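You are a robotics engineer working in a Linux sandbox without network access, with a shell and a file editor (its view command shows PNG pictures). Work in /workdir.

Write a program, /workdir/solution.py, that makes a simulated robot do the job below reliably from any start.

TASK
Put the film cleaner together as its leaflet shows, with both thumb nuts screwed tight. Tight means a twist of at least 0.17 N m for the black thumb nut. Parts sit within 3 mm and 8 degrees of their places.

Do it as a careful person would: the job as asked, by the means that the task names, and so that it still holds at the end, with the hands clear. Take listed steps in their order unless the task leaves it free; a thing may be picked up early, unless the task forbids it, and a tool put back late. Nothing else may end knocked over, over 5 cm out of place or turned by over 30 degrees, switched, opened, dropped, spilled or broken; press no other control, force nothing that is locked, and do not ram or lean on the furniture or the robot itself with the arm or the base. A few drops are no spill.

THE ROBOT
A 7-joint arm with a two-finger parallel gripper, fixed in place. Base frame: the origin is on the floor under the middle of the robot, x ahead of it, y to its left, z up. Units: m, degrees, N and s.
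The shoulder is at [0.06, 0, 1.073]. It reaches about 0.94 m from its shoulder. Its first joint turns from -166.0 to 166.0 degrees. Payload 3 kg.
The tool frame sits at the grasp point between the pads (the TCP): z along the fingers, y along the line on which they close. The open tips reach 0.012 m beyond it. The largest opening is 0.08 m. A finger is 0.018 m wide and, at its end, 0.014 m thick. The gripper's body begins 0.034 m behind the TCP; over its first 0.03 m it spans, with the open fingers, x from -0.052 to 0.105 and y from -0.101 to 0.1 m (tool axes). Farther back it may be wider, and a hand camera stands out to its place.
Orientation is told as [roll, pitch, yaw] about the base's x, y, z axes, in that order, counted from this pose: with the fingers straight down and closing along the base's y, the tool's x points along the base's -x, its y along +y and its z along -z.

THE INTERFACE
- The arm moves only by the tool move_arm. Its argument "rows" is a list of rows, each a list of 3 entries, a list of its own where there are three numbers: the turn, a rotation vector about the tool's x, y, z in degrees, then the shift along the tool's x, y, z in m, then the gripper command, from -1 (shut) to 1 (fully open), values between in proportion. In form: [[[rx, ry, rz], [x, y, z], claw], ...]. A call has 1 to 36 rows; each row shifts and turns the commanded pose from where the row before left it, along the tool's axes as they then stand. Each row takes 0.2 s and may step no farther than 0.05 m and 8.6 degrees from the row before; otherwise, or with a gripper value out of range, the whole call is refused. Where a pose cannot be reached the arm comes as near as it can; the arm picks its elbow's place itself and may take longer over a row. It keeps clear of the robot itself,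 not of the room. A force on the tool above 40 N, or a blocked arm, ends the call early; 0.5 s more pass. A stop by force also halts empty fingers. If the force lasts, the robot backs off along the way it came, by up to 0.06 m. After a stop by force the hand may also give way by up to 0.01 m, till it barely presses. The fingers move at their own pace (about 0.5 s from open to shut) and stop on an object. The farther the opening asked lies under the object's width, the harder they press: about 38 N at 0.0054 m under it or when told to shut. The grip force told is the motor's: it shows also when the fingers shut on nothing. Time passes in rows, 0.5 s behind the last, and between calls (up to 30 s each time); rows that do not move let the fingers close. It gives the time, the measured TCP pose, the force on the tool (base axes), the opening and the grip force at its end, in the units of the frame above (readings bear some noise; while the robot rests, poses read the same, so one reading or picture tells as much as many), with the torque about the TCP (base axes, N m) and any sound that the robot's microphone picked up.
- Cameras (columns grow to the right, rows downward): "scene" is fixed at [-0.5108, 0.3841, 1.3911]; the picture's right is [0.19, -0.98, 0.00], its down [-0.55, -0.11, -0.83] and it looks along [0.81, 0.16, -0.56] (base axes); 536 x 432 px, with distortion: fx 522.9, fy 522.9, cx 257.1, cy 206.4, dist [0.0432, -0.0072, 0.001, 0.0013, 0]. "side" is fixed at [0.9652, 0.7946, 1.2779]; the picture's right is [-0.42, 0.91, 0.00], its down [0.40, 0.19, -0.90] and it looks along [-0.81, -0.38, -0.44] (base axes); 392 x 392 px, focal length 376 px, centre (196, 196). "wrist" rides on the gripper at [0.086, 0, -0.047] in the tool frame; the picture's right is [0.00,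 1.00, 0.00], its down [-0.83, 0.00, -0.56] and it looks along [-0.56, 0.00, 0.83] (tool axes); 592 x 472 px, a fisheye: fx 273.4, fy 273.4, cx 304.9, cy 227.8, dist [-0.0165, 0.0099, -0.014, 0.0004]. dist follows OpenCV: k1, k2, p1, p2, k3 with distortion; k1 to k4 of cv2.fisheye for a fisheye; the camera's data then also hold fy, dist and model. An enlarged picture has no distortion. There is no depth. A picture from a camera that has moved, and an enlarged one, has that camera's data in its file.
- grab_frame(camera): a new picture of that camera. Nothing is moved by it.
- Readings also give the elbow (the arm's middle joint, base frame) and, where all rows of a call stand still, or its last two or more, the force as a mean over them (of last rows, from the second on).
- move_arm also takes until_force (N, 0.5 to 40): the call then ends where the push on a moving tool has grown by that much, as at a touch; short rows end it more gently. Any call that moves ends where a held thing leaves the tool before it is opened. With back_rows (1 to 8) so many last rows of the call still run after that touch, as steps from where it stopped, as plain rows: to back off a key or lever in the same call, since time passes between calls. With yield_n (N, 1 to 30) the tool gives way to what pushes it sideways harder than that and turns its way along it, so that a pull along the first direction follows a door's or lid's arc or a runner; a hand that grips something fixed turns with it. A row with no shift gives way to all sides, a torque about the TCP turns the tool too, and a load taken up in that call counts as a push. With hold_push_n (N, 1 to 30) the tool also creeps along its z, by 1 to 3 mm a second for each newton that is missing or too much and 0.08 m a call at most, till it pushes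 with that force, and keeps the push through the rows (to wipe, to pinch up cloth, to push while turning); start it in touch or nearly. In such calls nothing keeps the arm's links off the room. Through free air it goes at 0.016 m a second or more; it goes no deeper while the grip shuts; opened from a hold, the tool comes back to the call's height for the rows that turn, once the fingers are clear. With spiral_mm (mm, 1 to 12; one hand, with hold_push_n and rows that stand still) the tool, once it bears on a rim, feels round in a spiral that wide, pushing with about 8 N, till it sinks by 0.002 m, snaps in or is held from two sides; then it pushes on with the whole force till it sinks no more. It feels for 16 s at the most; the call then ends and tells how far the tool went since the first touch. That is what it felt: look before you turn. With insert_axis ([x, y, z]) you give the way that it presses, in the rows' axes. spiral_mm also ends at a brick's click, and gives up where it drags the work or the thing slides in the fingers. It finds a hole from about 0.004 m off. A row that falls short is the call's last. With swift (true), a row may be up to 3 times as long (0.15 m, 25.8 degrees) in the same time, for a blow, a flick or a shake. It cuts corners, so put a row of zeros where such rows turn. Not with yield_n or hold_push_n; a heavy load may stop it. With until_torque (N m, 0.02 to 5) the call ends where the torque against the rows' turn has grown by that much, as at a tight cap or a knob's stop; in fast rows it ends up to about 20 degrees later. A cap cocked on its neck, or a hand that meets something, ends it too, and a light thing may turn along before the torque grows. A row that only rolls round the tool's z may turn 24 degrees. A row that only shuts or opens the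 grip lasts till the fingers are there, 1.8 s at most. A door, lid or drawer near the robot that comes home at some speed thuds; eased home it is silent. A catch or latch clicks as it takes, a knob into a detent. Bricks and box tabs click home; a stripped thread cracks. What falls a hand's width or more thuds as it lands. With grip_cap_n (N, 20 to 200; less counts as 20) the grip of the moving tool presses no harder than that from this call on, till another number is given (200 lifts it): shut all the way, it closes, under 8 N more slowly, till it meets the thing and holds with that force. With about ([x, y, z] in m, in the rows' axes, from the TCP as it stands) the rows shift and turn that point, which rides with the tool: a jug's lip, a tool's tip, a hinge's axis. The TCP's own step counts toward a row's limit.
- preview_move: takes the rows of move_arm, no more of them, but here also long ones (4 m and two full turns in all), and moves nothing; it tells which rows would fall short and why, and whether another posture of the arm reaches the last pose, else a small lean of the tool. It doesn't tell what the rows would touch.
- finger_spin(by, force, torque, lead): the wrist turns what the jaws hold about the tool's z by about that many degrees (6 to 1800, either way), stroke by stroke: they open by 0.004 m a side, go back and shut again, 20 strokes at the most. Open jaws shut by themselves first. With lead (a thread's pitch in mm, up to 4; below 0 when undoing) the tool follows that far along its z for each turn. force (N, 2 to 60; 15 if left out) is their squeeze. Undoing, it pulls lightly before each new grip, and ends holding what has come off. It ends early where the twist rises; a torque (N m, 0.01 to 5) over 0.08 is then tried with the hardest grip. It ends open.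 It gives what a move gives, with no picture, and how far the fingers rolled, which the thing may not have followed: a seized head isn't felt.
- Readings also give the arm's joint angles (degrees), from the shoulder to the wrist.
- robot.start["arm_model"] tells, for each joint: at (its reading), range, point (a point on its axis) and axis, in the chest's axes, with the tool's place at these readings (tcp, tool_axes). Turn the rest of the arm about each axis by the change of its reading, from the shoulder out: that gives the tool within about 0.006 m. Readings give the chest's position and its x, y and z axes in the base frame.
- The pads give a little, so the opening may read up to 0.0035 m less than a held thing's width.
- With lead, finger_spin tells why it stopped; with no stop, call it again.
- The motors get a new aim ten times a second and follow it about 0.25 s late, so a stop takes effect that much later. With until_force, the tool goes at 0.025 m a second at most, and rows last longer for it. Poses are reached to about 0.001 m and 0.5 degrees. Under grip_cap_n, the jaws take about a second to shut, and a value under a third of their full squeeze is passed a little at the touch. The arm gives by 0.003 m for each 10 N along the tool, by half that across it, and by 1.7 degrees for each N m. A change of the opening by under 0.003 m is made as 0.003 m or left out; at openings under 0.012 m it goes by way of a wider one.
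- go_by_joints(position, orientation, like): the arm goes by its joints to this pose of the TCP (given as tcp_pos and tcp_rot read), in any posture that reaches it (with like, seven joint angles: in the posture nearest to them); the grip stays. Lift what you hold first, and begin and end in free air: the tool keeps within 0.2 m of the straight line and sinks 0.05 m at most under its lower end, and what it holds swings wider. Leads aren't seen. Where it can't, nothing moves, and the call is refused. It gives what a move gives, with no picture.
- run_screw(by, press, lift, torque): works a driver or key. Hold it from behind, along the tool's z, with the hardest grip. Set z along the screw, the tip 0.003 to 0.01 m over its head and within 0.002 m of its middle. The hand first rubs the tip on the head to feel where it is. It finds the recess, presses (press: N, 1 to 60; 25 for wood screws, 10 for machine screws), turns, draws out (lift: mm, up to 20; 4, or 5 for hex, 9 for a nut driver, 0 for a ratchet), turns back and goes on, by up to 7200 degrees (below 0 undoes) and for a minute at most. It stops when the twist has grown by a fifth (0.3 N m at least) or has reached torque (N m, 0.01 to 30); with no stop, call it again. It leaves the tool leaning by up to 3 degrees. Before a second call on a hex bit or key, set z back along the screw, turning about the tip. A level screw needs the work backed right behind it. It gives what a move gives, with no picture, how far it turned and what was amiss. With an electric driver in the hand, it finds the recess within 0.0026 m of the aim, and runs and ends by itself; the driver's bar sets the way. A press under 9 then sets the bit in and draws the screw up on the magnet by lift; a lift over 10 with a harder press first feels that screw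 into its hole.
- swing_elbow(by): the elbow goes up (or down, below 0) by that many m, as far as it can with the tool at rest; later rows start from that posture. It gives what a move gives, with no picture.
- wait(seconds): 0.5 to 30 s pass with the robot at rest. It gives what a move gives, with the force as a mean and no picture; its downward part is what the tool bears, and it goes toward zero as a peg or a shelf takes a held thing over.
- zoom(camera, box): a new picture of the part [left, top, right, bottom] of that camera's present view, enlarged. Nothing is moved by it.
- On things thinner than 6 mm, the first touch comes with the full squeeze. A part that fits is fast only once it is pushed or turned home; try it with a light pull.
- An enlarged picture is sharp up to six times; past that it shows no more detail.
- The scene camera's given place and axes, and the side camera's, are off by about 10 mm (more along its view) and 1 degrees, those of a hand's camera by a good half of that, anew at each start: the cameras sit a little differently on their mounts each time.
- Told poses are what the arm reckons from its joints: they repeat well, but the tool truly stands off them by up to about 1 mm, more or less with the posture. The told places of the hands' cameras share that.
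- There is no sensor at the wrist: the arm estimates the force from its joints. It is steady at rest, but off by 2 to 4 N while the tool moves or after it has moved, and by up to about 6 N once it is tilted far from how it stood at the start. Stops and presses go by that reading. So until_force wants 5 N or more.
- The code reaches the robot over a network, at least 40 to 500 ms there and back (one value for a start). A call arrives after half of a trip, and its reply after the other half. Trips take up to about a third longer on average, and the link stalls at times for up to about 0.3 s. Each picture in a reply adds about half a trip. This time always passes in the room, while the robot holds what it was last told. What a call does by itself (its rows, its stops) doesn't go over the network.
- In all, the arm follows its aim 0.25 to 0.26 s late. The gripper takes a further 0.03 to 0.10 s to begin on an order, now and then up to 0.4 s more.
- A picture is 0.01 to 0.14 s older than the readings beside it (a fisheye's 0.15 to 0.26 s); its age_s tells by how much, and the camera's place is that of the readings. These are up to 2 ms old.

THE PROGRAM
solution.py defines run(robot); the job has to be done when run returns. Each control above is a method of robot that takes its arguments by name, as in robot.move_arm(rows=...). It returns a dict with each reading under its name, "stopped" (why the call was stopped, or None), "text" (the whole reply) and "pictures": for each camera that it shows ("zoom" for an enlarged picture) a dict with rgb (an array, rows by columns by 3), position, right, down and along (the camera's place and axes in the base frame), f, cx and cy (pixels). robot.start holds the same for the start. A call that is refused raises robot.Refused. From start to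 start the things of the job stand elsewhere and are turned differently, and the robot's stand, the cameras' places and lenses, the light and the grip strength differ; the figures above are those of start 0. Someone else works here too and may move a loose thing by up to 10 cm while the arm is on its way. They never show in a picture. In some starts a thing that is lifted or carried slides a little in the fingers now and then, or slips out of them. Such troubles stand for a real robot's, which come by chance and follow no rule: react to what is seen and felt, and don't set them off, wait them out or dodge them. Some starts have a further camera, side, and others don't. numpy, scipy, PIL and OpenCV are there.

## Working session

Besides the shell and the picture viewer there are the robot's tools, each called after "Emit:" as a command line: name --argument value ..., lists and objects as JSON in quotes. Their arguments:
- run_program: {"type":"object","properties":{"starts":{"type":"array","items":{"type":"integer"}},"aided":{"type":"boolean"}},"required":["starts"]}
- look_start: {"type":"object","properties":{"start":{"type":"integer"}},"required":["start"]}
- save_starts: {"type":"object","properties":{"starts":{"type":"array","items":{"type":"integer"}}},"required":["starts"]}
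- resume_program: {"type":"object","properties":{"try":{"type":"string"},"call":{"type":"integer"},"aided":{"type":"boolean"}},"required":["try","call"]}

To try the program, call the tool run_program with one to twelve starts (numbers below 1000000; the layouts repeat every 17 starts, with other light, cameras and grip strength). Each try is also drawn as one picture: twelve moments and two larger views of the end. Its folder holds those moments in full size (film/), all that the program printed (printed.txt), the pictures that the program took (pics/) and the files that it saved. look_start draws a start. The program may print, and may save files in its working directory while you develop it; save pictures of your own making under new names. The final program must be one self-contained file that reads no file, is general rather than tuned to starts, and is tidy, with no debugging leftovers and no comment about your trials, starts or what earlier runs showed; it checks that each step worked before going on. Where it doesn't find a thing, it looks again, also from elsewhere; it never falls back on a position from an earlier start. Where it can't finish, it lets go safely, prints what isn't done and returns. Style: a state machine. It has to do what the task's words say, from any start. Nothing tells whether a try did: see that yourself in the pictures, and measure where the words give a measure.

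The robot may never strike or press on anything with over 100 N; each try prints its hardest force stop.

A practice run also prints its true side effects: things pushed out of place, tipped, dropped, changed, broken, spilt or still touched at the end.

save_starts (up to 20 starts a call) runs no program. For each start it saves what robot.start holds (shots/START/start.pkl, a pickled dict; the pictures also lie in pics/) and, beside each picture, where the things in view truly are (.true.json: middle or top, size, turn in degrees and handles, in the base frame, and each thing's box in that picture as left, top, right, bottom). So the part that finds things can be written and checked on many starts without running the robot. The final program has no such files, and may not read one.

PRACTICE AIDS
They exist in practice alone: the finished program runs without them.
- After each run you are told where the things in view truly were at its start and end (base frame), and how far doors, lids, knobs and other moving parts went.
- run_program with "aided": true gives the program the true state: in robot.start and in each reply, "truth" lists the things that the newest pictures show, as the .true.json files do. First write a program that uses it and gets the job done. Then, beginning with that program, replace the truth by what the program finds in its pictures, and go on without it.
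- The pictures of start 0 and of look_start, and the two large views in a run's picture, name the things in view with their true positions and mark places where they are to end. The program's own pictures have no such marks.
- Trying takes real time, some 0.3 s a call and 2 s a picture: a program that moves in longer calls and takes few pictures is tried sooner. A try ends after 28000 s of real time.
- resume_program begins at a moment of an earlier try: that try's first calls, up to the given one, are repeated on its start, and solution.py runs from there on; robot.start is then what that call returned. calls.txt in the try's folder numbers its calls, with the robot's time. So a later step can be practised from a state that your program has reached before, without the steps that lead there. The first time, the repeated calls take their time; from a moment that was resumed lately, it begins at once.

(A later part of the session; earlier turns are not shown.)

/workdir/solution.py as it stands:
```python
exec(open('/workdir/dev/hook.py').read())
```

```bash
cd /workdir; cat src/d1_find.py
```

```text
# ---------------------------------------------------------------- finding things

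# A part as the pictures show it, and how well they bear it out (0 to 1).
Find = namedtuple("Find", "part score")
SURE = 0.45

# Where loose parts are sought, in the frame's axes: low over the bench, and all over the frame.
VOXELS = np.vstack([grid((-0.20, 0.46), (-0.25, 0.38), 0.004, np.arange(0.006, 0.04, 0.005)),
                    grid(both(0.13), both(0.09), 0.004, np.arange(0.041, 0.17, 0.005))])


def bodies(parts):
    return [(part.kind.shape, part.pose) for part in parts]


def spot_frame(view, middle, half, step, yaws):
    """The best place for the frame's base plate, by its colour, and how well it stands out."""
    ticks = np.arange(-half, half, step)
    xs, ys = np.meshgrid(middle[0] + ticks, middle[1] + ticks)
    pixels = view.project(np.stack([xs, ys, np.full_like(xs, BENCH_HEIGHT + BASE_TOP)], -1))
    slate = view.sample(view.member("slate"), pixels) * view.covers(pixels)
    ticks = np.arange(-round(0.144 / step), round(0.144 / step) + 1) * step
    offsets = np.stack(np.meshgrid(ticks, ticks), -1)
    options = []
    for yaw in yaws:
        outside = np.max(np.abs(offsets @ turn(Z, yaw)[:2, :2]) - FRAME.high[:2], axis=2)
        plate, border = outside < 0, (outside > 0.002) & (outside < 0.025)
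        response = cv2.filter2D(slate, -1, (plate / plate.sum() - border / border.sum()).astype(np.float32))
        best = np.unravel_index(response.argmax(), response.shape)
        options.append((response[best], upright([xs[best], ys[best], BENCH_HEIGHT], yaw)))
    return max(options, key=lambda option: option[0])


def find_leaflet(views, frame):
    """Where the leaflet stands, by the white margin along its lower edge and its sides."""
    along, up = np.linspace(-0.2, 0.2, 40), np.linspace(0.01, 0.1, 10)[:, None] * unit(LEAFLET_SLOPE)
    margin = np.vstack([np.outer(along, X) + 0.005 * unit(LEAFLET_SLOPE), up + 0.205 * X, up - 0.205 * X])
    beside = np.vstack([np.outer(along, X) - 0.005 * Y, up + 0.216 * X, up - 0.216 * X])

    def contrast(pose):
        total = 0.0
        for view in views:
            inner, outer = (view.project(apply(frame @ pose, points)) for points in (margin, beside))
            paper = view.member("paper")
            total += np.sum((view.lookup(paper, inner) - view.lookup(paper, outer)) * view.covers(inner))
        return total / len(views) / len(margin)

    pose = BENCH_BACK
    for step in (0.004, 0.001):
        pose = max((pose @ shift(y=k * step) @ turn(Z, 400 * step * j)
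                    for k in range(-25, 26) for j in range(-7, 8)), key=contrast)
        pose = max((pose @ shift(x=k * step) for k in range(-45, 46)), key=contrast)
    edged, _, _ = align(views, LEAFLET, frame @ pose, hider([(FRAME, frame)]), (0.005, 0.004, 0.003, 0.002, 0.002),
                        (0.004, 0.004, 0.0001, 0.01, 0.01, 1.5))
    return edged @ shift(y=-LEAFLET_CARD), contrast(pose)


def align(views, shape, guess, hidden, reaches, spread, axes=None, colour=None, start=(0, 0, 0)):
    """Moves a shape from a guess to where the views show it, starting with a given shift.

    The spread gives the expected shifts (m) and turns (degrees) along the axes, the base's if none.
    """
    pivot = shift(*guess[:3, 3])
    if axes is not None:
        pivot[:3, :3] = axes[:3, :3]
    local = inverse(pivot) @ guess
    sightings = [(view, shape, lambda changes, seen=inverse(view.pose) @ pivot: seen @ twist(changes) @ local)
                 for view in views]
    spread = [*spread[:3], *np.radians(spread[3:])]
    changes, support, detail = fit(sightings, spread, reaches, hidden, colour, [*start, 0, 0, 0])
    return pivot @ twist(changes) @ local, support, detail


def anchor(view, frame, hidden):
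    """Corrects the pose of a close-up by the frame's edges in it."""
    seen, _, _ = align([view], FRAME, frame, hidden, (0.003, 0.002, 0.0015, 0.001, 0.001),
                       (0.0012, 0.0012, 0.0012, 0.03, 0.03, 0.1))
    view.carrier = frame @ inverse(seen) @ view.carrier


def filled(views, part, hidden):
    """How much of what should be seen of a part has its colour."""
    points = apply(part.pose, part.kind.core)
    values = []
    for view in views:
        pixels = view.project(points)
        pixels = pixels[view.covers(pixels) & ~hidden(view, points)]
        values.extend(view.lookup(view.member(part.kind.colour), pixels))
    return np.sum(values) / max(len(values), 0.2 * len(points))


def match(views, guess, hidden, reaches, spread=(0.01, 0.01, 0.01, 6, 6, 17), axes=None, start=(0, 0, 0)):
    """Finds a part near a guess. A roll keeps the guess's turn about its own axis."""
    kind = guess.kind
    pose, support, detail = align(views, kind.shape, guess.pose, hidden, reaches, spread, axes, kind.colour, start)
    if kind in ROLLS:
        pose[:3, 1] = unit(np.cross(guess.pose[:3, 2], pose[:3, 0]))
        pose[:3, 2] = np.cross(pose[:3, 0], pose[:3, 1])
    part = Part(kind, pose)
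    if views[0].lens is None:
        sheen = 0.45 if kind is NUT else 0.0
        return Find(part, (0.6 * support + 0.4 * detail) * min(1.0, sheen + filled(views, part, hidden) / 0.6))
    return Find(part, (0.8 * support + 0.2 * detail) * filled(views, part, hidden))


def best_of(finds):
    return max(finds, key=lambda find: find.score)


def long_guesses(kind, cloud):
    """Poses of a roll or the bridge along the fullest line through a cloud, and its points."""
    half, thick = kind.core[:, 0].max(), kind.shape.high[1] + 0.003
    ends = cloud[np.random.default_rng(0).integers(len(cloud), size=(150, 2))]
    middles, axes = ends.mean(axis=1), unit(ends[:, 1] - ends[:, 0])
    for _ in range(4):
        offsets = cloud - middles[:, None]
        along = np.einsum("ijk,ik->ij", offsets, axes)
        near = (np.abs(along) < half + 0.02) & (np.sum(offsets ** 2, axis=2) - along ** 2 < thick ** 2)
        near = near[np.argmax(near.sum(axis=1) * (np.abs(axes[:, 2]) < 0.9))]
        middles = cloud[near].mean(axis=0, keepdims=True)
        axes = np.linalg.svd(cloud[near] - middles, full_matrices=False)[2][:1]
    middle, axis = middles[0], axes[0]
    low, high = np.percentile((cloud[near] - middle) @ axis, [1, 99])
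    places = [(low + high) / 2] + ([low + half, high - half] if abs(high - low - 2 * half) > 0.012 else [])
    rolls = (0, 45, 90, -45) if kind is BRIDGE and middle[2] > BENCH_HEIGHT + 0.011 else (0,)
    return [upright(middle + place * axis, heading(axis)) @ turn(Y, slant(axis) - 90) @ turn(X, roll)
            for place in places for roll in rolls], near


def small_guesses(kind, cloud, views):
    """Poses of a block or nut where a cloud is most like a blob, and the points there."""
    contrast = 0.0
    for view in views:
        local, member = apply(inverse(view.pose), cloud)[:, None], view.member(kind.colour)
        inner, outer = (view.lookup(member, view.pixels(local + ring(radius, 0.0, 10))).mean(axis=1)
                        for radius in (0.005, 0.018))
        contrast += np.maximum(inner - outer, 0) ** 2 * view.covers(view.pixels(local[:, 0]))
    middle = cloud[np.argmax(contrast)]
    near = np.linalg.norm((cloud - middle) * [1, 1, 0.5], axis=1) < 0.016
    tips = [0] * 4 if kind is BLOCK else [90] * 4 + [0]
    return [upright(middle - 0.002 * Z, 45 * k) @ turn(X, tip) for k, tip in enumerate(tips)], near


def settled(part, top):
    """A roll or the bridge that is all but flat on the bench, laid flat; others no lower than they can be."""
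    pose, height = part.pose.copy(), part.kind.shape.high[2]
    if part.kind in SMALL:
        pose[2, 3] = max(pose[2, 3], top + 0.0075)
    elif pose[2, 3] + 0.05 * abs(pose[2, 0]) < top + height + 0.0025:
        pose = upright([*pose[:2, 3], top + height], heading(pose[:3, 0]))
    return Part(part.kind, pose)


def plausible(part, things, mirages):
    """From 1 down to 0, as a part reaches into other things or is where a look has found nothing."""
    core = apply(part.pose, part.kind.core)
    inside = np.any([shape.depth(apply(inverse(pose), core)) < 0 for shape, pose in things], axis=0)
    refuted = sum(other.kind is part.kind and distance(other.pose, part.pose) < 0.012 for other in mirages)
    return ramp(inside.mean(), 0.4, 0.1) * 0.75 ** refuted


def find_parts(views, frame, leaflet, seated, mirages):
    """The loose parts that the views agree on."""
    voxels = apply(frame, VOXELS)
    pixels = [view.project(voxels).astype(np.float32) for view in views]
    inside = np.array([view.covers(spots) for view, spots in zip(views, pixels)])
    found = []
    for kind in KINDS:
        alike = [part for part in seated if part.kind is kind]
        wanted = kind.count - len(alike)
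        if not wanted:
            continue
        things = [(FRAME, frame), (FITTINGS, frame)] + bodies(seated + [find.part for find in found])
        hidden = hider(things)
        before = hider([(LEAFLET, leaflet)] + bodies(alike))
        votes = inside * [view.lookup(view.member(kind.colour), spots) for view, spots in zip(views, pixels)]
        likely = np.flatnonzero(votes.sum(axis=0) > 1.2)
        cloud, votes = voxels[likely], votes[:, likely]
        seen = inside[:, likely] & [~hidden(view, cloud) & ~before(view, 2 * cloud - view.eye) for view in views]
        cloud = cloud[np.sum(votes * seen, axis=0) > np.maximum(1.2, 0.65 * seen.sum(axis=0))]
        finds = []
        for _ in range(wanted + (8 if kind is NUT else 3)):
            if len(cloud) < 8 or sum(find.score > 0.7 for find in finds) >= wanted:
                break
            guesses, near = small_guesses(kind, cloud, views) if kind in SMALL else long_guesses(kind, cloud)
            rough = best_of(match(views, Part(kind, pose), hidden, (0.008, 0.006, 0.004)) for pose in guesses)
            find = match(views, rough.part, hidden, (0.004, 0.003, 0.002))
            find = Find(find.part, find.score * plausible(find.part, things, mirages))
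            if find.score > SURE:
                near |= kind.shape.depth(apply(inverse(find.part.pose), cloud)) < 0.006
            cloud = cloud[~near]
            twins = [other for other in finds if distance(find.part.pose, other.part.pose) < 0.014]
            finds = [other for other in finds if not any(other is twin for twin in twins)] + [best_of(twins + [find])]
        finds = [find for find in finds if find.score > 0.3
                 and all(distance(find.part.pose, part.pose) > 0.012 for part in alike)]
        found += sorted(finds, key=lambda find: -find.score)[:wanted]
    return [settled(find.part, frame[2, 3]) for find in found]


def pinpoint(views, kind, poses, hidden, slack, spread, axes=None, tries=2):
    """Finds in close-ups a part that is within some slack (along the axes) of one of the poses."""
    shifts = np.array(corners(*(np.linspace(-half, half, 2 * round(half / 0.0014) + 1) for half in slack)))
    doubt = 0.04 * np.sum((shifts / slack) ** 2, axis=1)
    turned = shifts if axes is None else shifts @ axes[:3, :3].T
    scores = np.array([scan(views, kind.shape, pose, hidden, turned) - doubt for pose in poses])
    reaches = (0.002, 0.0015, 0.001, 0.001, 0.0007)
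    return [match(views, Part(kind, poses[k]), hidden, reaches, spread, axes, shifts[scores[k].argmax()])
            for k in np.argsort(-scores.max(axis=1))[:tries]]


def find_lie(views, part, hidden, floating):
    """Tries every way in which a block or nut can lie. Floating tells how far a pose is from rest."""
    kind = part.kind
    middle = np.maximum(part.pose[:3, 3], [-9, -9, BENCH_HEIGHT + 0.010])
    poses = [upright(middle, yaw) @ rest.pose for rest in kind.rests for yaw in rest.yaws]
    finds = pinpoint(views, kind, poses, hidden, (0.009, 0.009, 0.006), (0.006, 0.006, 0.004, 10, 10, 10), tries=12)
    return best_of(Find(find.part, find.score - 30 * np.clip(floating(find.part) - 0.002, 0, 0.004)) for find in finds)


def find_held(view, held, tool, hidden):
    """A part in the fingers. It may have slid or swung between the pads, but the less so, the likelier."""
    kind, before = held.kind, tool @ held.pose
    slack, spread = (0.003, 0.0015, 0.003), (0.0006, 0.001, 0.0006, 1.5, 2, 1.5)
    firm, = pinpoint([view], kind, [before], hidden, slack, spread, tool)
    slack, spread = (0.010, 0.0015, 0.008), (0.003, 0.001, 0.003, 1.5, 2, 1.5)
    swings = [tool @ turn(Y, pitch) @ held.pose for pitch in np.arange(-30, 31, 5 if kind in SMALL else 2) if pitch]
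    moved = pinpoint([view], kind, [before], hidden, slack, spread, tool)
    moved += pinpoint([view], kind, swings, hidden, slack, spread, tool, 4)
    return max([firm] + moved, key=lambda find: find.score + 0.04 * (find is firm)
               - 0.01 * angle_between(before, find.part.pose) - 10 * distance(before, find.part.pose))


def find_near(views, part, hidden):
    """A part that is about where it was seen before."""
    poses = [about(part.pose[:3, 3], yaw) @ part.pose for yaw in (0, -2, 2, -4, 4)]
    return best_of(pinpoint(views, part.kind, poses, hidden, (0.007, 0.007, 0.003), (0.004, 0.004, 0.001, 1.5, 1.5, 3)))


def find_seated(views, kind, seat, hidden):
    """A part in or a little above its seat."""
    poses = [raised(seat, 0.003) @ turn(Z, yaw) for yaw in ((0, 10, 20) if kind is NUT else (0,))]
    return best_of(pinpoint(views, kind, poses, hidden, (0.003, 0.003, 0.006), (0.003, 0.003, 0.005, 4, 4, 4), seat))


class FingerEdges:
    """Some sharp edges of the fingers, which tie the camera's mount to the tool."""

    def __init__(self, gap):
        ends = np.vstack([(FINGER_EDGES + gap / 2 * Y) * [1, side, 1] for side in (-1, 1)])
        self.points = np.linspace(ends[:, 0], ends[:, 1], 14)[1:-1].reshape(-1, 3)
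        self.tangents = np.tile(unit(ends[:, 1] - ends[:, 0]), (12, 1))

    def outline(self, _eye):
        return self.points, self.tangents, np.zeros_like(self.points), np.zeros(len(self.points), bool)


class Camera:
    """The hand's camera. Its true mount and the tint of the bench are measured on the job."""

    def __init__(self, robot, arm):
        self.robot, self.arm = robot, arm
        picture = robot.start["pictures"]["wrist"]
        self.mount = self.told_mount = inverse(arm.pose) @ told_pose(picture)
        self.lens = View(picture, self)
        self.bench = self.bench_tint = None

    def view(self, picture):
        """A picture's told place has a bias of its own, so the tool's reading stands in for it."""
        view = View(picture, self, self.arm.gap)
        view.carrier[:3, 3] = self.arm.pose[:3, 3]
        return view

    def wide(self):
        return self.view(self.robot.grab_frame(camera="wrist")["pictures"]["wrist"])

    def close(self, points, margin=0.012):
        """An enlarged picture of where these points are, as far as they are in view."""
        local = apply(inverse(self.arm.pose @ self.mount), points)
        pixels = self.lens.pixels(local[:, None] + ring(margin, 0.0, 8)).reshape(-1, 2)
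        pixels = pixels[self.lens.covers(pixels)]
        if len(pixels) < 8:
            return self.wide()
        middle = (pixels.min(axis=0) + pixels.max(axis=0)) / 2
        half = np.clip(np.ptp(pixels, axis=0).max() / 2, 40, 175)
        middle = np.clip(middle, half, self.lens.size - half)
        window = [int(edge) for edge in (*(middle - half), *(middle + half))]
        return self.view(self.robot.zoom(camera="wrist", box=window)["pictures"]["zoom"])

    def rough_mounts(self, fingers):
        """For each depth, the mount that puts the fingers where they are seen; the likeliest first."""
        edges, aside, options = FingerEdges(fingers.gap), grid(both(0.018), both(0.018), 0.0007, [0.0]), []
        for depth in np.arange(-0.021, 0.022, 0.003):
            self.mount = self.told_mount @ shift(z=depth)
            scores = scan([fingers], edges, fingers.carrier, None, -aside @ fingers.pose[:3, :3].T)
            options.append((scores.max(), self.mount @ shift(*aside[scores.argmax()])))
        return [mount for _, mount in sorted(options, key=lambda option: -option[0])]

    def calibrate(self, frame, wides, closes, fingers):
        """Fits the mount and the frame's pose from several beginnings. Returns that pose and its support."""
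        fits, yaws = [], heading(frame[:3, 0]) + np.arange(-3, 3.1, 1.0)
        for view, self.mount in zip(itertools.cycle(wides), self.rough_mounts(fingers)):
            fits.append(self.fit_mount(spot_frame(view, frame[:2, 3], 0.2, 0.002, yaws)[1], wides, closes, fingers))
            if sum(support > 0.7 for support, _, _ in fits) == 2:
                break
        support, self.mount, frame = max(fits, key=lambda fitted: fitted[0])
        return frame, support

    def fit_mount(self, frame, wides, closes, fingers):
        """Moves the mount and the frame together till all pictures agree."""
        mixed = wides[:2] + closes
        for views, weight, sink, reaches in ((wides, 0, 0.002, (12, 12, 8, 8, 6, 4, 4, 3, 2)),
                                             (mixed, 0, 0.005, (3, 2, 2, 1, 1, 0.7)),
                                             (mixed, 8, 0.003, (2, 1.5, 1, 1, 0.7))):
            def moved(changes, frame=frame):
                return frame @ twist([*changes[6:9], 0, 0, changes[9]])

            def frame_seen(view):
                return lambda changes: inverse(view.pose @ twist(changes[:6])) @ moved(changes)

            def tool_seen(changes):
                return inverse(self.mount @ twist(changes[:6]))

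            sightings = [(view, FRAME, frame_seen(view)) for view in views]
            sightings += [(fingers, FingerEdges(fingers.gap), tool_seen)] * weight
            spread = [0.003] * 3 + [0.008] * 3 + [0.01, 0.01, sink, 0.03]
            changes, support, _ = fit(sightings, spread, np.array(reaches) / 1000)
            self.mount, frame = self.mount @ twist(changes[:6]), moved(changes)
        return support, self.mount, frame

    def learn_bench(self, view, frame):
        self.bench = apply(frame, grid((-0.18, 0.40), (-0.20, 0.20), 0.005, [0.0]))
        pixels = view.project(self.bench)
        log = np.log(view.lookup(view.rgb, pixels[view.covers(pixels)]) + 8)
        self.bench_tint = np.median(log - log.mean(axis=1, keepdims=True), axis=0)
```

```bash
cd /workdir; cat src/b_models.py; cat dev/t_rand.py; cat dev/r.py
```

```text
# ---------------------------------------------------------------- the kit, the bench and the hand

BENCH_HEIGHT = 0.74
STUD_X, STUD_TOP, PILLAR_TOP = 0.088, 0.148, 0.130
UPRIGHT_X, UPRIGHT_TOP, SLOT_FLOOR, BASE_TOP = 0.062, 0.1155, 0.027, 0.010
THREAD_PITCH, PAD_MIDDLE = 0.001, 0.0027


def frame_shape():
    """The frame, from the bench top under its middle; x runs from upright to upright."""
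    solids = [box(both(0.104), both(0.0376), (0.0, BASE_TOP))]
    for end in (-1, 1):
        xs = (end * 0.057, end * 0.067)
        for side in (-1, 1):
            stem = corners(xs, (side * 0.00435, side * 0.024), (BASE_TOP, 0.1125))
            tip = corners((end * 0.059, end * 0.065), (side * 0.00635, side * 0.024), [UPRIGHT_TOP])
            solids.append(Solid(stem + tip))
        centre = (end * STUD_X, 0.0)
        solids += [box(xs, both(0.005), (BASE_TOP, SLOT_FLOOR), drawn=False),
                   post([(0.007, BASE_TOP), (0.007, PILLAR_TOP)], centre),
                   post([(0.003, PILLAR_TOP), (0.003, STUD_TOP - 0.002), (0.002, STUD_TOP)], centre, 16)]
    return Shape(solids)


def roll_shape(radius):
    solids = [rod([(r, end * x) for r, x in ((radius, 0.0492), (radius - 0.0008, 0.050)) for end in (-1, 1)], 28)]
    collar = (0.006, 0.050), (0.006, 0.0548), (0.0048, 0.056)
    shaft = (0.004, 0.056), (0.004, 0.0712), (0.0032, 0.072)
    for end in (-1, 1):
        solids += [rod([(r, end * x) for r, x in profile], 14, steel=True) for profile in (collar, shaft)]
    return Shape(solids)


@functools.cache
def hand_shape(gap, margin=0.0, camera=True):
    """The gripper with its camera, in the tool frame; all but the fingers swell by the margin."""
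    housing = [(0.072, -0.058), (0.090, -0.045), (0.108, -0.064), (0.089, -0.080)]
    boom = [(0.025, -0.099), (0.025, -0.087), (0.082, -0.074), (0.078, -0.062)]
    bodies = [corners(both(0.019), both(0.099), [-0.034]) + corners(both(0.021), both(0.101), [-0.044])
              + corners(both(0.024), (-0.098, 0.103), [-0.104]) + corners(both(0.008), [0.103], [-0.126])
              + corners(both(0.032), both(0.025), (-0.088, -0.100)),
              [*ring(0.046, -0.104, 12), *ring(0.046, -0.190, 12)] + corners(both(0.040), [-0.089], (-0.108, -0.150)),
              corners((-0.052, -0.025), both(0.018), (-0.043, -0.080)),
              [(x, y, z) for x, z in housing for y in both(0.013)],
              [(x, y, z) for x, z in boom for y in both(0.006)]]
    swell = np.array(corners(*[both(margin)] * 3))
    solids = [Solid((np.array(body)[:, None] + swell).reshape(-1, 3), drawn=False)
              for body in (bodies if camera else bodies[:1])]
    for side in (-1, 1):
        def across(*ys):
            return [side * (gap / 2 + y) for y in ys]
        pad = (corners(both(0.009), across(0.0, 0.0145), (-0.0065, 0.009))
               + corners(both(0.0065), across(0.0, 0.0145), [0.0115]))
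        shank = (corners(both(0.009), across(0.008, 0.016), [-0.0065])
                 + corners(both(0.0105), across(0.010, 0.027), (-0.024, -0.036)))
        solids += [Solid(pad, drawn=False), Solid(shank, drawn=False)]
    return Shape(solids)


FRAME = frame_shape()

# Ends of some edges on the finger at +y, with y counted from its pad's face.
FINGER_EDGES = 0.001 * np.array([
    [(8.90, 9.35, 8.56), (8.87, 9.44, -6.50)], [(10.4, 7.99, -6.39), (-6.86, 8.03, -6.31)],
    [(6.31, 2.00, 11.09), (6.36, 9.05, 11.16)], [(8.88, 14.27, 8.35), (9.11, 14.26, -6.93)],
    [(8.85, 16.11, -6.81), (11.16, 25.1, -23.71)], [(-8.77, 1.0, -5.81), (-8.83, 7.71, -5.95)]])

# What is screwed to the bench beside the frame, in the frame's axes: tray, plate, racks.
FITTINGS = Shape([box((0.143, 0.277), (-0.077, 0.108), (0.0, 0.004)),
                  box((0.143, 0.152), (-0.077, 0.108), (0.0, 0.024)),
                  box((0.268, 0.277), (-0.077, 0.108), (0.0, 0.024)),
                  box((0.310, 0.350), (0.010, 0.100), (0.0, 0.004)),
                  box((-0.257, -0.190), (-0.007, 0.168), (0.0, 0.050)),
                  box((-0.252, -0.221), (-0.165, -0.025), (0.0, 0.026))], 0.003)
BENCH_FRONT, CRATES_X = -0.215, 0.58

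# The room that the other work on the bench takes up, in the frame's axes.
NEIGHBOURS = Shape([box((-0.45, -0.27), (-0.17, 0.19), (0.0, 0.06)),
                    Solid(corners((-0.65, -0.215), (0.21, 0.42), [0.0])
                          + corners((-0.65, -0.215), [0.363], [0.265]))], 0.006)

# The leaflet on its stand, from the middle of its lower edge.
LEAFLET_SLOPE, LEAFLET_CARD = np.array([0.0, 0.153, 0.265]), 0.0065
LEAFLET = Shape([Solid(corners(both(0.210), (0.0, 0.193), [0.0])
                       + corners(both(0.210), LEAFLET_SLOPE[1:2], LEAFLET_SLOPE[2:]))], 0.004)
# The back of the bench: the leaflet is sought round here, and the hand keeps off till it is found.
BENCH_BACK = shift(0.08, 0.21)

# A way to pinch a part: the axis along which the jaws close, and the pads' middle on the part.
Pinch = namedtuple("Pinch", "axis width spot cost")
# A way for a part to lie on the bench: how it is turned, a rank that grows with the work of getting
# it the right way up, how far off it may be set down (degrees), and the yaws that look different.
Rest = namedtuple("Rest", "pose rank slack yaws")
HALF_ROUND, ALL_ROUND = range(0, 180, 12), range(0, 360, 12)


class Kind:
    """One sort of part. The core is a cloud of points within its coloured body."""

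    def __init__(self, name, colour, count, shape, pinches, rests, symmetries):
        self.name, self.colour, self.count, self.shape = name, colour, count, shape
        self.pinches, self.rests, self.symmetries = pinches, rests, symmetries
        body = Shape(shape.solids[:1], 0.003)
        middle, half = (body.high + body.low) / 2, (body.high - body.low) / 2
        self.core = middle + (body.skin - middle) * (1 - 0.0025 / half)


def roll_kind(colour, radius):
    places = [(along, 2 * radius) for along in (0.0, 0.012, 0.021, 0.032, 0.043)] + [(0.066, 0.008)]
    pinches = [Pinch(turn(X, lean)[:3, 1], width, along * X + turn(X, lean)[:3, 2] * high,
                     0.02 * abs(lean) + 700 * along ** 2 + 200 * high)
               for lean in (0, -5, 5, -10, 10, -14, 14) for reach, width in places
               for along in {reach, -reach} for high in (0.0, 0.003, 0.0055)]
    symmetries = [turn(Z, yaw) @ turn(X, lean) for yaw in (0, 180) for lean in range(-60, 61, 5)]
    return Kind(f"{colour} roll", colour, 2, roll_shape(radius), pinches,
                [Rest(np.eye(4), 0, 30, HALF_ROUND)], symmetries)


def small_pinches(shape, yaws, flats, heights):
    """Pinches all round a small part; square ones on its flats are much preferred."""
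    pinches = []
    for yaw, lean in itertools.product(yaws, (0, -7, 7, -14, 14)):
        forward, axis, _ = (turn(Z, yaw) @ turn(X, lean))[:3, :3].T
        askew = 1.0 * (yaw % flats != 0) + 0.12 * abs(lean)
        spots = itertools.product([0.0], heights[:2]) if askew else \
            itertools.product((0.0, -0.005, 0.005, -0.009, 0.009), heights)
        pinches += [Pinch(axis, np.ptp(shape.corners @ axis), aside * forward + high * Z,
                          askew + 150 * abs(aside) + 100 * abs(high - heights[0])) for aside, high in spots]
    return pinches + [Pinch(Z, shape.high[2] - shape.low[2], spot, 2.0) for spot in ring(0.004, 0.0, 4)]


def block_kind():
    shape = Shape([box(both(0.0085), both(0.011), (0.0, 0.012)),
                   box((0.0055, 0.0085), both(0.011), (-0.006, 0.0)),
                   box((-0.0085, -0.0055), both(0.011), (-0.006, 0.0)),
                   box(both(0.004), both(0.004), (-0.012, 0.0))])
    pinches = small_pinches(shape, range(0, 180, 15), 90, (0.010, 0.013, 0.006, 0.002, -0.002))
    rests = [Rest(np.eye(4), 0, 3, HALF_ROUND), Rest(turn(X, 180), 3, 0, HALF_ROUND)]
    for sign, yaws in ((1, ALL_ROUND), (-1, ())):
        rests += [Rest(turn(Y, sign * 90), 1, 20, yaws), Rest(turn(X, sign * 40.6), 1, 0, yaws),
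                  Rest(turn(X, sign * 90), 2, 20, yaws)]
    return Kind("pressure block", "red", 2, shape, pinches, rests, [turn(Z, 0), turn(Z, 180)])


def bridge_kind():
    shape = Shape([box(both(0.099), both(0.013), both(0.004))]
                  + [mouth(0.0035, z, (x, 0.0)) for x in both(STUD_X) for z in both(0.004)])
    places = [along for reach in (0.015, 0.03, 0.05, 0.07, 0.091) for along in both(reach)]
    pinches = [Pinch(Y, 0.026, np.array([along, 0.0, high]), 400 * along ** 2 + 200 * (high - 0.006))
               for along in places for high in (0.006, 0.008)]
    pinches += [Pinch(turn(X, lean)[:3, 2], 0.008, np.array([along, aside, 0.0]), 1 + 400 * along ** 2)
                for along in places for aside in both(0.007) for lean in (0, -10, 10)]
    return Kind("bridge", "yellow", 1, shape, pinches, [Rest(np.eye(4), 0, 68, HALF_ROUND)],
                [turn(Z, 0), turn(Z, 180)])


def nut_kind():
    shape = Shape([post([(0.012, -0.0025), (0.012, 0.0075)], sides=12),
                   post([(0.007, -0.0075), (0.007, -0.0025)], sides=12)]
                  + [mouth(0.0033, z, steel=True) for z in both(0.0075)])
    pinches = small_pinches(shape, range(15, 180, 30), 15, (0.006, 0.009, 0.002, -0.003, -0.006))
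    rests = [Rest(np.eye(4), 0, 20, (0, 10, 20)), Rest(turn(X, 180), 3, 0, (0, 10, 20))]
    for yaw in range(15, 360, 30):
        yaws = ALL_ROUND if yaw == 15 else ()
        rests += [Rest(turn(X, 90) @ turn(Z, yaw), 2, 18, yaws), Rest(turn(X, 46) @ turn(Z, yaw), 1, 0, yaws)]
    return Kind("thumb nut", "black", 2, shape, pinches, rests,
                [turn(Z, yaw) for yaw in range(0, 360, 30)])


WHITE_ROLL, BLUE_ROLL = roll_kind("white", 0.013), roll_kind("blue", 0.011)
BLOCK, BRIDGE, NUT = block_kind(), bridge_kind(), nut_kind()
ROLLS, SMALL = (BLUE_ROLL, WHITE_ROLL), (BLOCK, NUT)
KINDS = (*ROLLS, BRIDGE, *SMALL)

Part = namedtuple("Part", "kind pose")

# The leaflet's steps: each part with its place on the frame.
STEPS = [Part(WHITE_ROLL, shift(z=0.031)), Part(BLUE_ROLL, shift(z=0.055)),
         Part(BLUE_ROLL, shift(z=0.077)), Part(WHITE_ROLL, shift(z=0.101)),
         Part(BLOCK, shift(-UPRIGHT_X, 0.0, 0.117)), Part(BLOCK, shift(UPRIGHT_X, 0.0, 0.117)),
         Part(BRIDGE, shift(z=PILLAR_TOP + 0.004)),
         Part(NUT, shift(-STUD_X, 0.0, 0.1455)), Part(NUT, shift(STUD_X, 0.0, 0.1455))]
# random drops: can the planner (ideal execution) get the part seated?
exec(open('/workdir/dev/t_job.py').read()); _d=dict(globals()); exec(open('/workdir/dev/w.py').read(),_d)
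np.set_printoptions(precision=0,suppress=True,linewidth=200,floatmode='fixed')
def case(seed):
    rng=np.random.default_rng(seed); i=int(rng.choice([k for k in range(17) if k!=12]))
    F,parts,leaf=_d['world'](i); parts=[Part(KINDS[_d['KINDS'].index(p.kind)],p.pose) for p in parts]
    class Rb: start=load(i)['start']
    j=Job(Rb); F=F.copy(); F[2,3]=.74; j.frame,j.leaflet=F,leaf@shift(y=-.002); j.leaflet[2,3]=.74
    n=int(rng.integers(9))
    for st in STEPS[:n]:
        c=sorted([p for p in parts if p.kind is st.kind],key=lambda p:-p.pose[2,3]); parts=[p for p in parts if p is not c[0]]; j.seated.append(Part(st.kind,F@st.pose))
    k=STEPS[n].kind; c=[p for p in parts if p.kind is k]; parts=[p for p in parts if p.kind is not k]; old=c[0]
    parts=[p for p in parts if p.pose[2,3]<.74+p.kind.shape.high[2]+.002 or p.kind in SMALL]
    j.loose=parts; sp=j.space()
    while True:
        xy=apply(F,[rng.uniform(-.17,.2),rng.uniform(-.13,.18),0])[:2] if rng.random()<.6 else old.pose[:2,3]+rng.normal(0,.03,2)
        rest=k.rests[rng.integers(len(k.rests)) if k is not NUT else rng.integers(4)].pose
        T=upright([*xy,0],rng.uniform(0,360) if rng.random()<.6 else heading(F[:3,0])+rng.normal(0,8))@rest; T[2,3]=.74-apply(T,k.shape.corners)[:,2].min()
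        b=apply(inverse(F),T[:3,3])
        if k in SMALL and abs(b[0])<.098 and abs(b[1])<.032: T[2,3]+=.0101
        if b[1]>-.18 and sp.room(k.shape,raised(T,.001))>0.0002 and sp.relief[sp.cells(T[:3,3])]<T[2,3] and FRAME.depth(apply(inverse(F),T[None,:3,3]))[0]>0 and LEAFLET.depth(apply(inverse(j.leaflet),T[None,:3,3]))[0]>0: break
    j.loose=parts+[Part(k,T)]
    return j,i,n,T
def drop(p):
    if p.kind not in SMALL: return p.pose
    up=max((r.pose[2,:3] for r in p.kind.rests),key=lambda u:u@p.pose[2,:3]); w=p.pose[:3,:3]@up
    T=shift(*p.pose[:3,3])@turn(unit(np.cross(w,Z)),slant(w))@shift(*-p.pose[:3,3])@p.pose
    return raised(T,.74-apply(T,p.kind.shape.corners)[:,2].min()) if p.pose[2,3]<.756 else T
def shoved(t):
    v=t.shove-.004*unit(t.shove); P=t.part.pose
    if t.part.kind in SMALL or abs(unit(v)@P[:3,0])>.5: return shift(*v)@P
    x=(t.grasp.hold@shift(z=.01))[0,3]; h=t.part.kind.shape.solids[0].corners[:,0].max()
    if abs(x)<.4*h: return shift(*v)@P
    spot=apply(P,[.8*h*np.sign(x),0,0]); pv=apply(P,[-.5*h*np.sign(x),0,0])
    return upright(pv,heading(spot+v-pv)-heading(spot-pv))@shift(*-pv)@P
def play(seed,verbose=False):
    j,i,n,T=case(seed); hist=[]; t0=time.time(); T=inverse(j.frame)@T; ok=False
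    for _ in range(7):
        j.examined=list(j.loose)
        try: j.plan()
        except Setback: break
        t=j.task
        if verbose: print(show(j,t))
        if t.seats: ok=True; break
        j.loose=[p for p in j.loose if p is not t.part]
        if t.shove is not None: new=shoved(t); hist.append('shove'+t.part.kind.colour[:3])
        else: new=j.space().staging(t.part.kind,t.grasp.hold,t.grasp.width,j.step if t.part.kind is j.step.kind else None,()).pose; hist.append('move'+t.part.kind.colour[:3])
        new=drop(Part(t.part.kind,new)); j.loose.append(Part(t.part.kind,new))
        if verbose: print('   ->',rank_of(Part(t.part.kind,new)),apply(inverse(j.frame),new[:3,3])*1000,new[2,:3]*100,(inverse(j.frame)@new)[:3,2]*100)
    print('ok  ' if ok else 'FAIL',seed,'L',i,'step',n,STEPS[n].kind.colour,T[:3,3]*1000,f'yaw {heading(T[:3,0]):.0f} tilt {slant(T[:3,2]):.0f}',hist,f'{time.time()-t0:.0f}s',flush=True)
if __name__=='__main__' and len(sys.argv)>1:
    for a in sys.argv[1:]:
        for seed in (range(*map(int,a.split(':'))) if ':' in a else [int(a)]): play(seed,':' not in a)
# offline access to a run: snaps with their views
exec(open('/workdir/dev/data.py').read())
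import json,os
np.set_printoptions(precision=1,suppress=True,linewidth=200,floatmode='fixed')
NAME={'white adhesive roll':WHITE_ROLL,'blue tacky roll':BLUE_ROLL,'red pressure block':BLOCK,'yellow bridge':BRIDGE,'black thumb nut':NUT}
class Run:
    def __init__(s,name):
        s.dir=sorted(glob.glob(f'/workdir/runs/{name}*'))[0] if not name.startswith('/') else name
        s.snaps=pickle.load(open(s.dir+'/snap.pkl','rb'))
        calls=[l.split() for l in open(s.dir+'/calls.txt')]
        ns=[int(c[0]) for c in calls if c[0].isdigit() and len(c)>3 and c[3] in('zoom','grab_frame')]
        fs=[f for f in sorted(glob.glob(s.dir+'/pics/*.png'),key=lambda f:int(os.path.basename(f).split('_')[0])) if not os.path.basename(f).startswith('000')]
        s.files=dict(zip(ns,fs)); s.J={}
        if os.path.exists(s.dir+'/joints.txt') and int(os.path.basename(s.dir)[:3])>38:
            import re
            for l in open(s.dir+'/joints.txt'): s.J[int(l.split()[0])]=np.array(re.findall(r'\[([^\]]*)\]',l)[2].split(),float)/1000
    def pic(s,n):
        f=s.files[n]; p=json.load(open(f[:-4]+'.json')); p['rgb']=cv2.imread(f)[...,::-1].copy(); return p
    def snap(s,n,tag=None):
        e=[e for e in s.snaps if e['n']==n and tag in(None,e['tag'])][0]; return Snap(s,e)
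    def all(s,tag): return (Snap(s,e) for e in s.snaps if e['tag']==tag)
class Snap:
    def __init__(s,run,e):
        s.__dict__.update(e); s.run=run; s.told_mount=e['told']; s.bench_tint=e['tint']
        s.bench=apply(s.frame,grid((-0.18,0.40),(-0.20,0.20),0.005,[0.0]))
        s.views=[View(run.pic(n),s,g) for n,g in e['views']]
        for v,(n,g) in zip(s.views,e['views']):
            if run.J: v.carrier[:3,3]=run.J[max(k for k in run.J if k<n)]
        s.parts=[Part(KINDS[k],p) for k,p in e['parts']]; s.loose=[Part(KINDS[k],p) for k,p in e['loose']]
        s.seated=[Part(st.kind,s.frame@st.pose) for st in STEPS[:e['seated']]]
    def fixtures(s): return [(sh,s.frame) for sh in (FRAME,FITTINGS,NEIGHBOURS)]+[(LEAFLET,s.leaflet)]
    def hidden(s,near=None): return hider(s.fixtures()+bodies(s.seated+[p for p in s.loose if near is None or distance(p.pose,near)>.014]))
def colourmap(v):
    im=np.zeros(v.rgb.shape,np.float32)
    for c,k in dict(blue=(255,80,0),red=(0,0,255),yellow=(0,220,255),white=(255,255,255),black=(0,200,0)).items(): im+=v.member(c)[...,None]*k
    return np.clip(im,0,255).astype(np.uint8)
```

```bash
cd /workdir; cat src/e_arm.py; ls runs | tail -30
```

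```text
# ---------------------------------------------------------------- the arm

ARM_LENGTH, WRIST_BACK, WRIST_ASIDE = 0.719, 0.207, 0.088


class Setback(Exception):
    """A step did not work; the state machine decides what to do about it."""


class OutOfReach(Setback):
    """The arm fell short of a pose without touching anything."""


class Arm:
    """Moves in base-frame poses. Every move starts from the measured pose, so that errors do not add up."""

    def __init__(self, robot):
        self.robot = robot
        self.reading = robot.start
        self.claw = 1.0
        model = robot.start["arm_model"]
        chest = shift(*robot.start["chest position"])
        chest[:3, :3] = np.transpose(robot.start["chest axes"])
        self.joint_points = apply(chest, model["point"])
        self.joint_axes = unit(np.array(model["axis"]) @ chest[:3, :3].T)
        self.rest_angles = np.array(model["at"])
        self.limits = np.array(model["range"])
        self.rest_pose = self.pose
        self.shoulder = self.joint_points[0]

    @property
    def pose(self):
        pose = shift(*self.reading["tcp_pos"])
        pose[:3, :3] = Rotation.from_euler("xyz", self.reading["tcp_rot"], degrees=True).as_matrix()
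        return pose @ FINGERS_DOWN

    @property
    def gap(self):
        return self.reading["finger_gap"]

    @property
    def force(self):
        return np.array(self.reading["wrist_force"])

    def forward(self, angles):
        """The tool's pose at these joint angles, its Jacobian, and where the joints are."""
        chain, points, axes = np.eye(4), [], []
        for point, axis, angle in zip(self.joint_points, self.joint_axes, angles - self.rest_angles):
            points.append(apply(chain, point))
            axes.append(chain[:3, :3] @ axis)
            link = turn(axis, angle)
            link[:3, 3] = point - link[:3, :3] @ point
            chain = chain @ link
        tool = chain @ self.rest_pose
        return tool, np.c_[np.cross(axes, tool[:3, 3] - points), axes].T, points

    def split(self, pose):
        """A pose's lean (a rotation vector) and its yaw, unwrapped as the last joint has it."""
        axis = np.cross(-Z, pose[:3, 2])
        lean = unit(axis) * np.arccos(np.clip(-pose[2, 2], -1, 1))
        yaw = heading(-(twist([0, 0, 0, *-lean]) @ pose)[:3, 0])
        middle = self.easy_yaw(pose[:3, 3])
        return lean, middle + wrapped(yaw - middle)

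    def easy_yaw(self, point):
        """The yaw at which the last joint is in the middle of its range."""
        return self.bearing(point) - self.limits[6].mean()

    def off_centre(self, pose):
        return self.easy_yaw(pose[:3, 3]) - self.split(pose)[1]

    def beyond(self, pose):
        """A quick test for poses that are too far off for the outstretched arm."""
        x, y, z = apply(inverse(pose), self.shoulder)
        return np.hypot(z + WRIST_BACK, np.hypot(x, y) - WRIST_ASIDE) > ARM_LENGTH

    def bearing(self, point):
        return heading(point - self.shoulder)

    def around(self, bearing, radius, height):
        """The easiest downward pose at a bearing, a distance and a height from the shoulder."""
        point = self.shoulder + [*radius * turn(Z, bearing)[:2, 0], height]
        return downward(point, self.easy_yaw(point))

    def comfortable(self, point):
        """The pose at a point's height and bearing that is at an easy distance."""
        return self.around(self.bearing(point), 0.55, point[2] - self.shoulder[2])

    def posture(self, pose):
        """The joint angles of the plain, elbow-up posture at a pose, or None if there is none."""
        bearing = self.bearing(pose[:3, 3])
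        angles = np.array([bearing, 30.0, 0.0, 115.0, 0.0, 35.0, bearing - self.split(pose)[1]])
        ease = np.array([1.0, 1.0, 0.3, 1.0, 0.3, 1.0, 1.0])
        for _ in range(20):
            tool, jacobian, _ = self.forward(angles)
            error = np.r_[pose[:3, 3] - tool[:3, 3], tool[:3, :3] @ np.radians(rotation_between(tool, pose))]
            if np.abs(error).max() < 1e-3:
                return angles
            step = ease * jacobian.T.dot(np.linalg.solve(jacobian * ease @ jacobian.T + 2e-5 * np.eye(6), error))
            angles = angles + np.degrees(step) / max(1.0, np.abs(step).max() / 0.5)
        return None

    def forearm(self, pose):
        """Where the wrist and the elbow are at a pose, or None if it is not well within reach."""
        angles = self.posture(pose)
        if angles is None or np.any(angles - self.limits[:, 0] < [5, 5, 5, 25, 15, 8, 14]) \
                or np.any(self.limits[:, 1] - angles < [5, 5, 5, 3, 15, 8, 14]):
            return None
        joints = self.forward(angles)[2]
        return joints[5], joints[3]

    def cramped(self, pose):
        """Whether a pose is so near the robot that the wrist is straight or bent back, where it swings wildly."""
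        angles = self.posture(pose)
        return angles is None or angles[5] < 12

    def twisted(self):
        """Whether the joints have drifted far from the plain posture."""
        angles = self.posture(self.pose)
        return angles is None or np.abs(angles - self.reading["joint angles"]).max() > 55

    def lift_elbow(self):
        joints = self.forearm(self.pose)
        if joints is not None and joints[1][2] > self.reading["elbow"][2] + 0.012:
            self.reading = self.robot.swing_elbow(by=0.4)

    def hoist(self, level):
        """Raises the tool with the wrist's joints at rest, which works even where these are at their limits."""
        angles = np.array(self.reading["joint angles"], float)
        poses = [self.forward(angles)[0]]
        for _ in range(min(36, int((level - self.pose[2, 3]) / 0.012))):
            angles[:4] += np.degrees(np.linalg.pinv(self.forward(angles)[1][:3, :4], 0.05) @ (0.012 * Z))
            poses.append(self.forward(angles)[0])
        if len(poses) > 1:
            self.send(self.rows(poses))

    def take_posture(self, pose):
        """Goes by the joints to the plain posture at a downward pose. This needs free air all round."""
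        self.reading = self.robot.go_by_joints(position=pose[:3, 3].tolist(), like=self.posture(pose).tolist(),
                                               orientation=[0.0, 0.0, heading(-pose[:3, 0])])

    def between(self, start, end, stride=0.04):
        """Poses from start to end, no more than one row apart."""
        (lean0, yaw0), (lean1, yaw1) = self.split(start), self.split(end)
        angle = np.hypot(np.degrees(np.linalg.norm(lean1 - lean0)), yaw1 - yaw0)
        if angle_between(start, end) < 3.0:
            yaw1, angle = yaw0 + wrapped(yaw1 - yaw0), 0.0
        count = int(max(distance(start, end) / stride, angle / 7.0)) + 1
        return [twist([*(start[:3, 3] * (1 - s) + end[:3, 3] * s), *(lean0 * (1 - s) + lean1 * s)])
                @ downward(np.zeros(3), yaw0 * (1 - s) + yaw1 * s)
                for s in np.arange(1, count + 1) / count]

    def send(self, rows, **options):
        self.reading = self.robot.move_arm(rows=rows, **options)
        return self.reading["stopped"]

    def still(self, count=1):
        return [[[0.0, 0.0, 0.0], [0.0, 0.0, 0.0], self.claw]] * count

    def rows(self, poses):
        return [[rotation_between(a, b).tolist(), (inverse(a) @ b)[:3, 3].tolist(), self.claw]
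                for a, b in itertools.pairwise(poses)]

    def barred(self, goal):
        """Whether the robot's own body is in the way of a straight move."""
        rows = self.rows([self.pose] + self.between(self.pose, goal))[:36]
        return "robot's body" in self.robot.preview_move(rows=rows)["text"]

    def follow(self, goals, stride=0.04, **options):
        """Goes through the goals in straight lines. Returns why it stopped early, if it did."""
        poses = [self.pose]
        for goal in goals:
            if distance(poses[-1], goal) > 0.0003 or angle_between(poses[-1], goal) > 0.3:
                poses += self.between(poses[-1], goal, stride) + [goal]
        rows = self.rows(poses)
        for first in range(0, len(rows), 36):
            stopped = self.send(rows[first:first + 36], **options)
            aim = poses[min(first + 36, len(rows))]
            if stopped or distance(aim, self.pose) > 0.008 or angle_between(aim, self.pose) > 4:
                return stopped or "it fell short"
        return None

    def go(self, *goals, stride=0.04, **options):
        stopped = self.follow(goals, stride, **options)
        if stopped:
            raise (Setback if self.reading["stopped"] else OutOfReach)(f"the arm stopped: {stopped}")

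    def open_to(self, gap):
        self.claw = float(np.clip(gap / 0.04 - 1, -1, 1))
        self.send(self.still())

    def shut(self, force):
        self.claw = -1.0
        self.send(self.still(), grip_cap_n=force)
        self.send(self.still())

    def roll(self, degrees, count=1, **options):
        """Turns the downward tool about its own axis, row by row. Returns the twist against that turn."""
        self.send([[[0.0, 0.0, degrees], [0.0, 0.0, 0.0], self.claw]] * count, **options)
        return self.reading["torque"][2]

    def spin(self, degrees, torque):
        """Screws down what is between the jaws. Returns why it stopped early, if it did."""
        self.reading = self.robot.finger_spin(by=degrees, force=20, torque=torque, lead=1000 * THREAD_PITCH)
        self.claw = self.gap / 0.04 - 1
        return self.reading["stopped"]
034_start117
034_start118
034_start119
034_start3
034_start51
035_start115
036_start115
037_start115
037_start117
037_start119
037_start205
037_start208
037_start209
037_start210
037_start211
037_start213
037_start215
037_start218
038_start0
039_start205
039_start306
039_start307
039_start308
039_start309
039_start314
039_start316
039_start318
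039_start319
039_start321
039_start322
```

```bash
cd /workdir; python3 dev/lint.py; rm -rf /tmp/src_039; cp -r src /tmp/src_039; cat src/*.py > solution.py; python3 -c "import solution; print('ok')"; rm -rf __pycache__; head -40 solution.py; grep -n "open(\|pickle\|truth" solution.py
```

```text
once: ['set_down', 'find_frame', 'give_up', 'examine', 'spin_down', 'survey', 'free_arm', 'start_thread', 'recover', 'plan', 'approach', 'final_check', 'check_seat', 'grip']
outline {'_eye'}
attrs set()
blank []
ok
"""Assembles the film cleaner: four rolls, two pressure blocks, the bridge and two thumb nuts.

Everything is found with the cameras. Shapes are matched to picture edges, grasps are planned
against a model of the hand and the bench, and a state machine checks every step.
Lengths are in metres, angles in degrees, poses are 4 x 4 matrices.
"""
import contextlib
import enum
import functools
import itertools
from collections import namedtuple

import cv2
import numpy as np
from scipy.spatial import ConvexHull
from scipy.spatial.transform import Rotation

X, Y, Z = np.eye(3)
FINGERS_DOWN = np.diag([-1.0, 1.0, -1.0, 1.0])


# ---------------------------------------------------------------- poses

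def shift(x=0.0, y=0.0, z=0.0):
    pose = np.eye(4)
    pose[:3, 3] = x, y, z
    return pose


def turn(axis, degrees):
    pose = np.eye(4)
    pose[:3, :3] = cv2.Rodrigues(np.radians(degrees) * np.asarray(axis, float))[0]
    return pose


def twist(six):
    """The pose of a shift and a rotation vector (radians)."""
    pose = shift(*six[:3])
    pose[:3, :3] = cv2.Rodrigues(np.asarray(six[3:], float))[0]
    return pose
```

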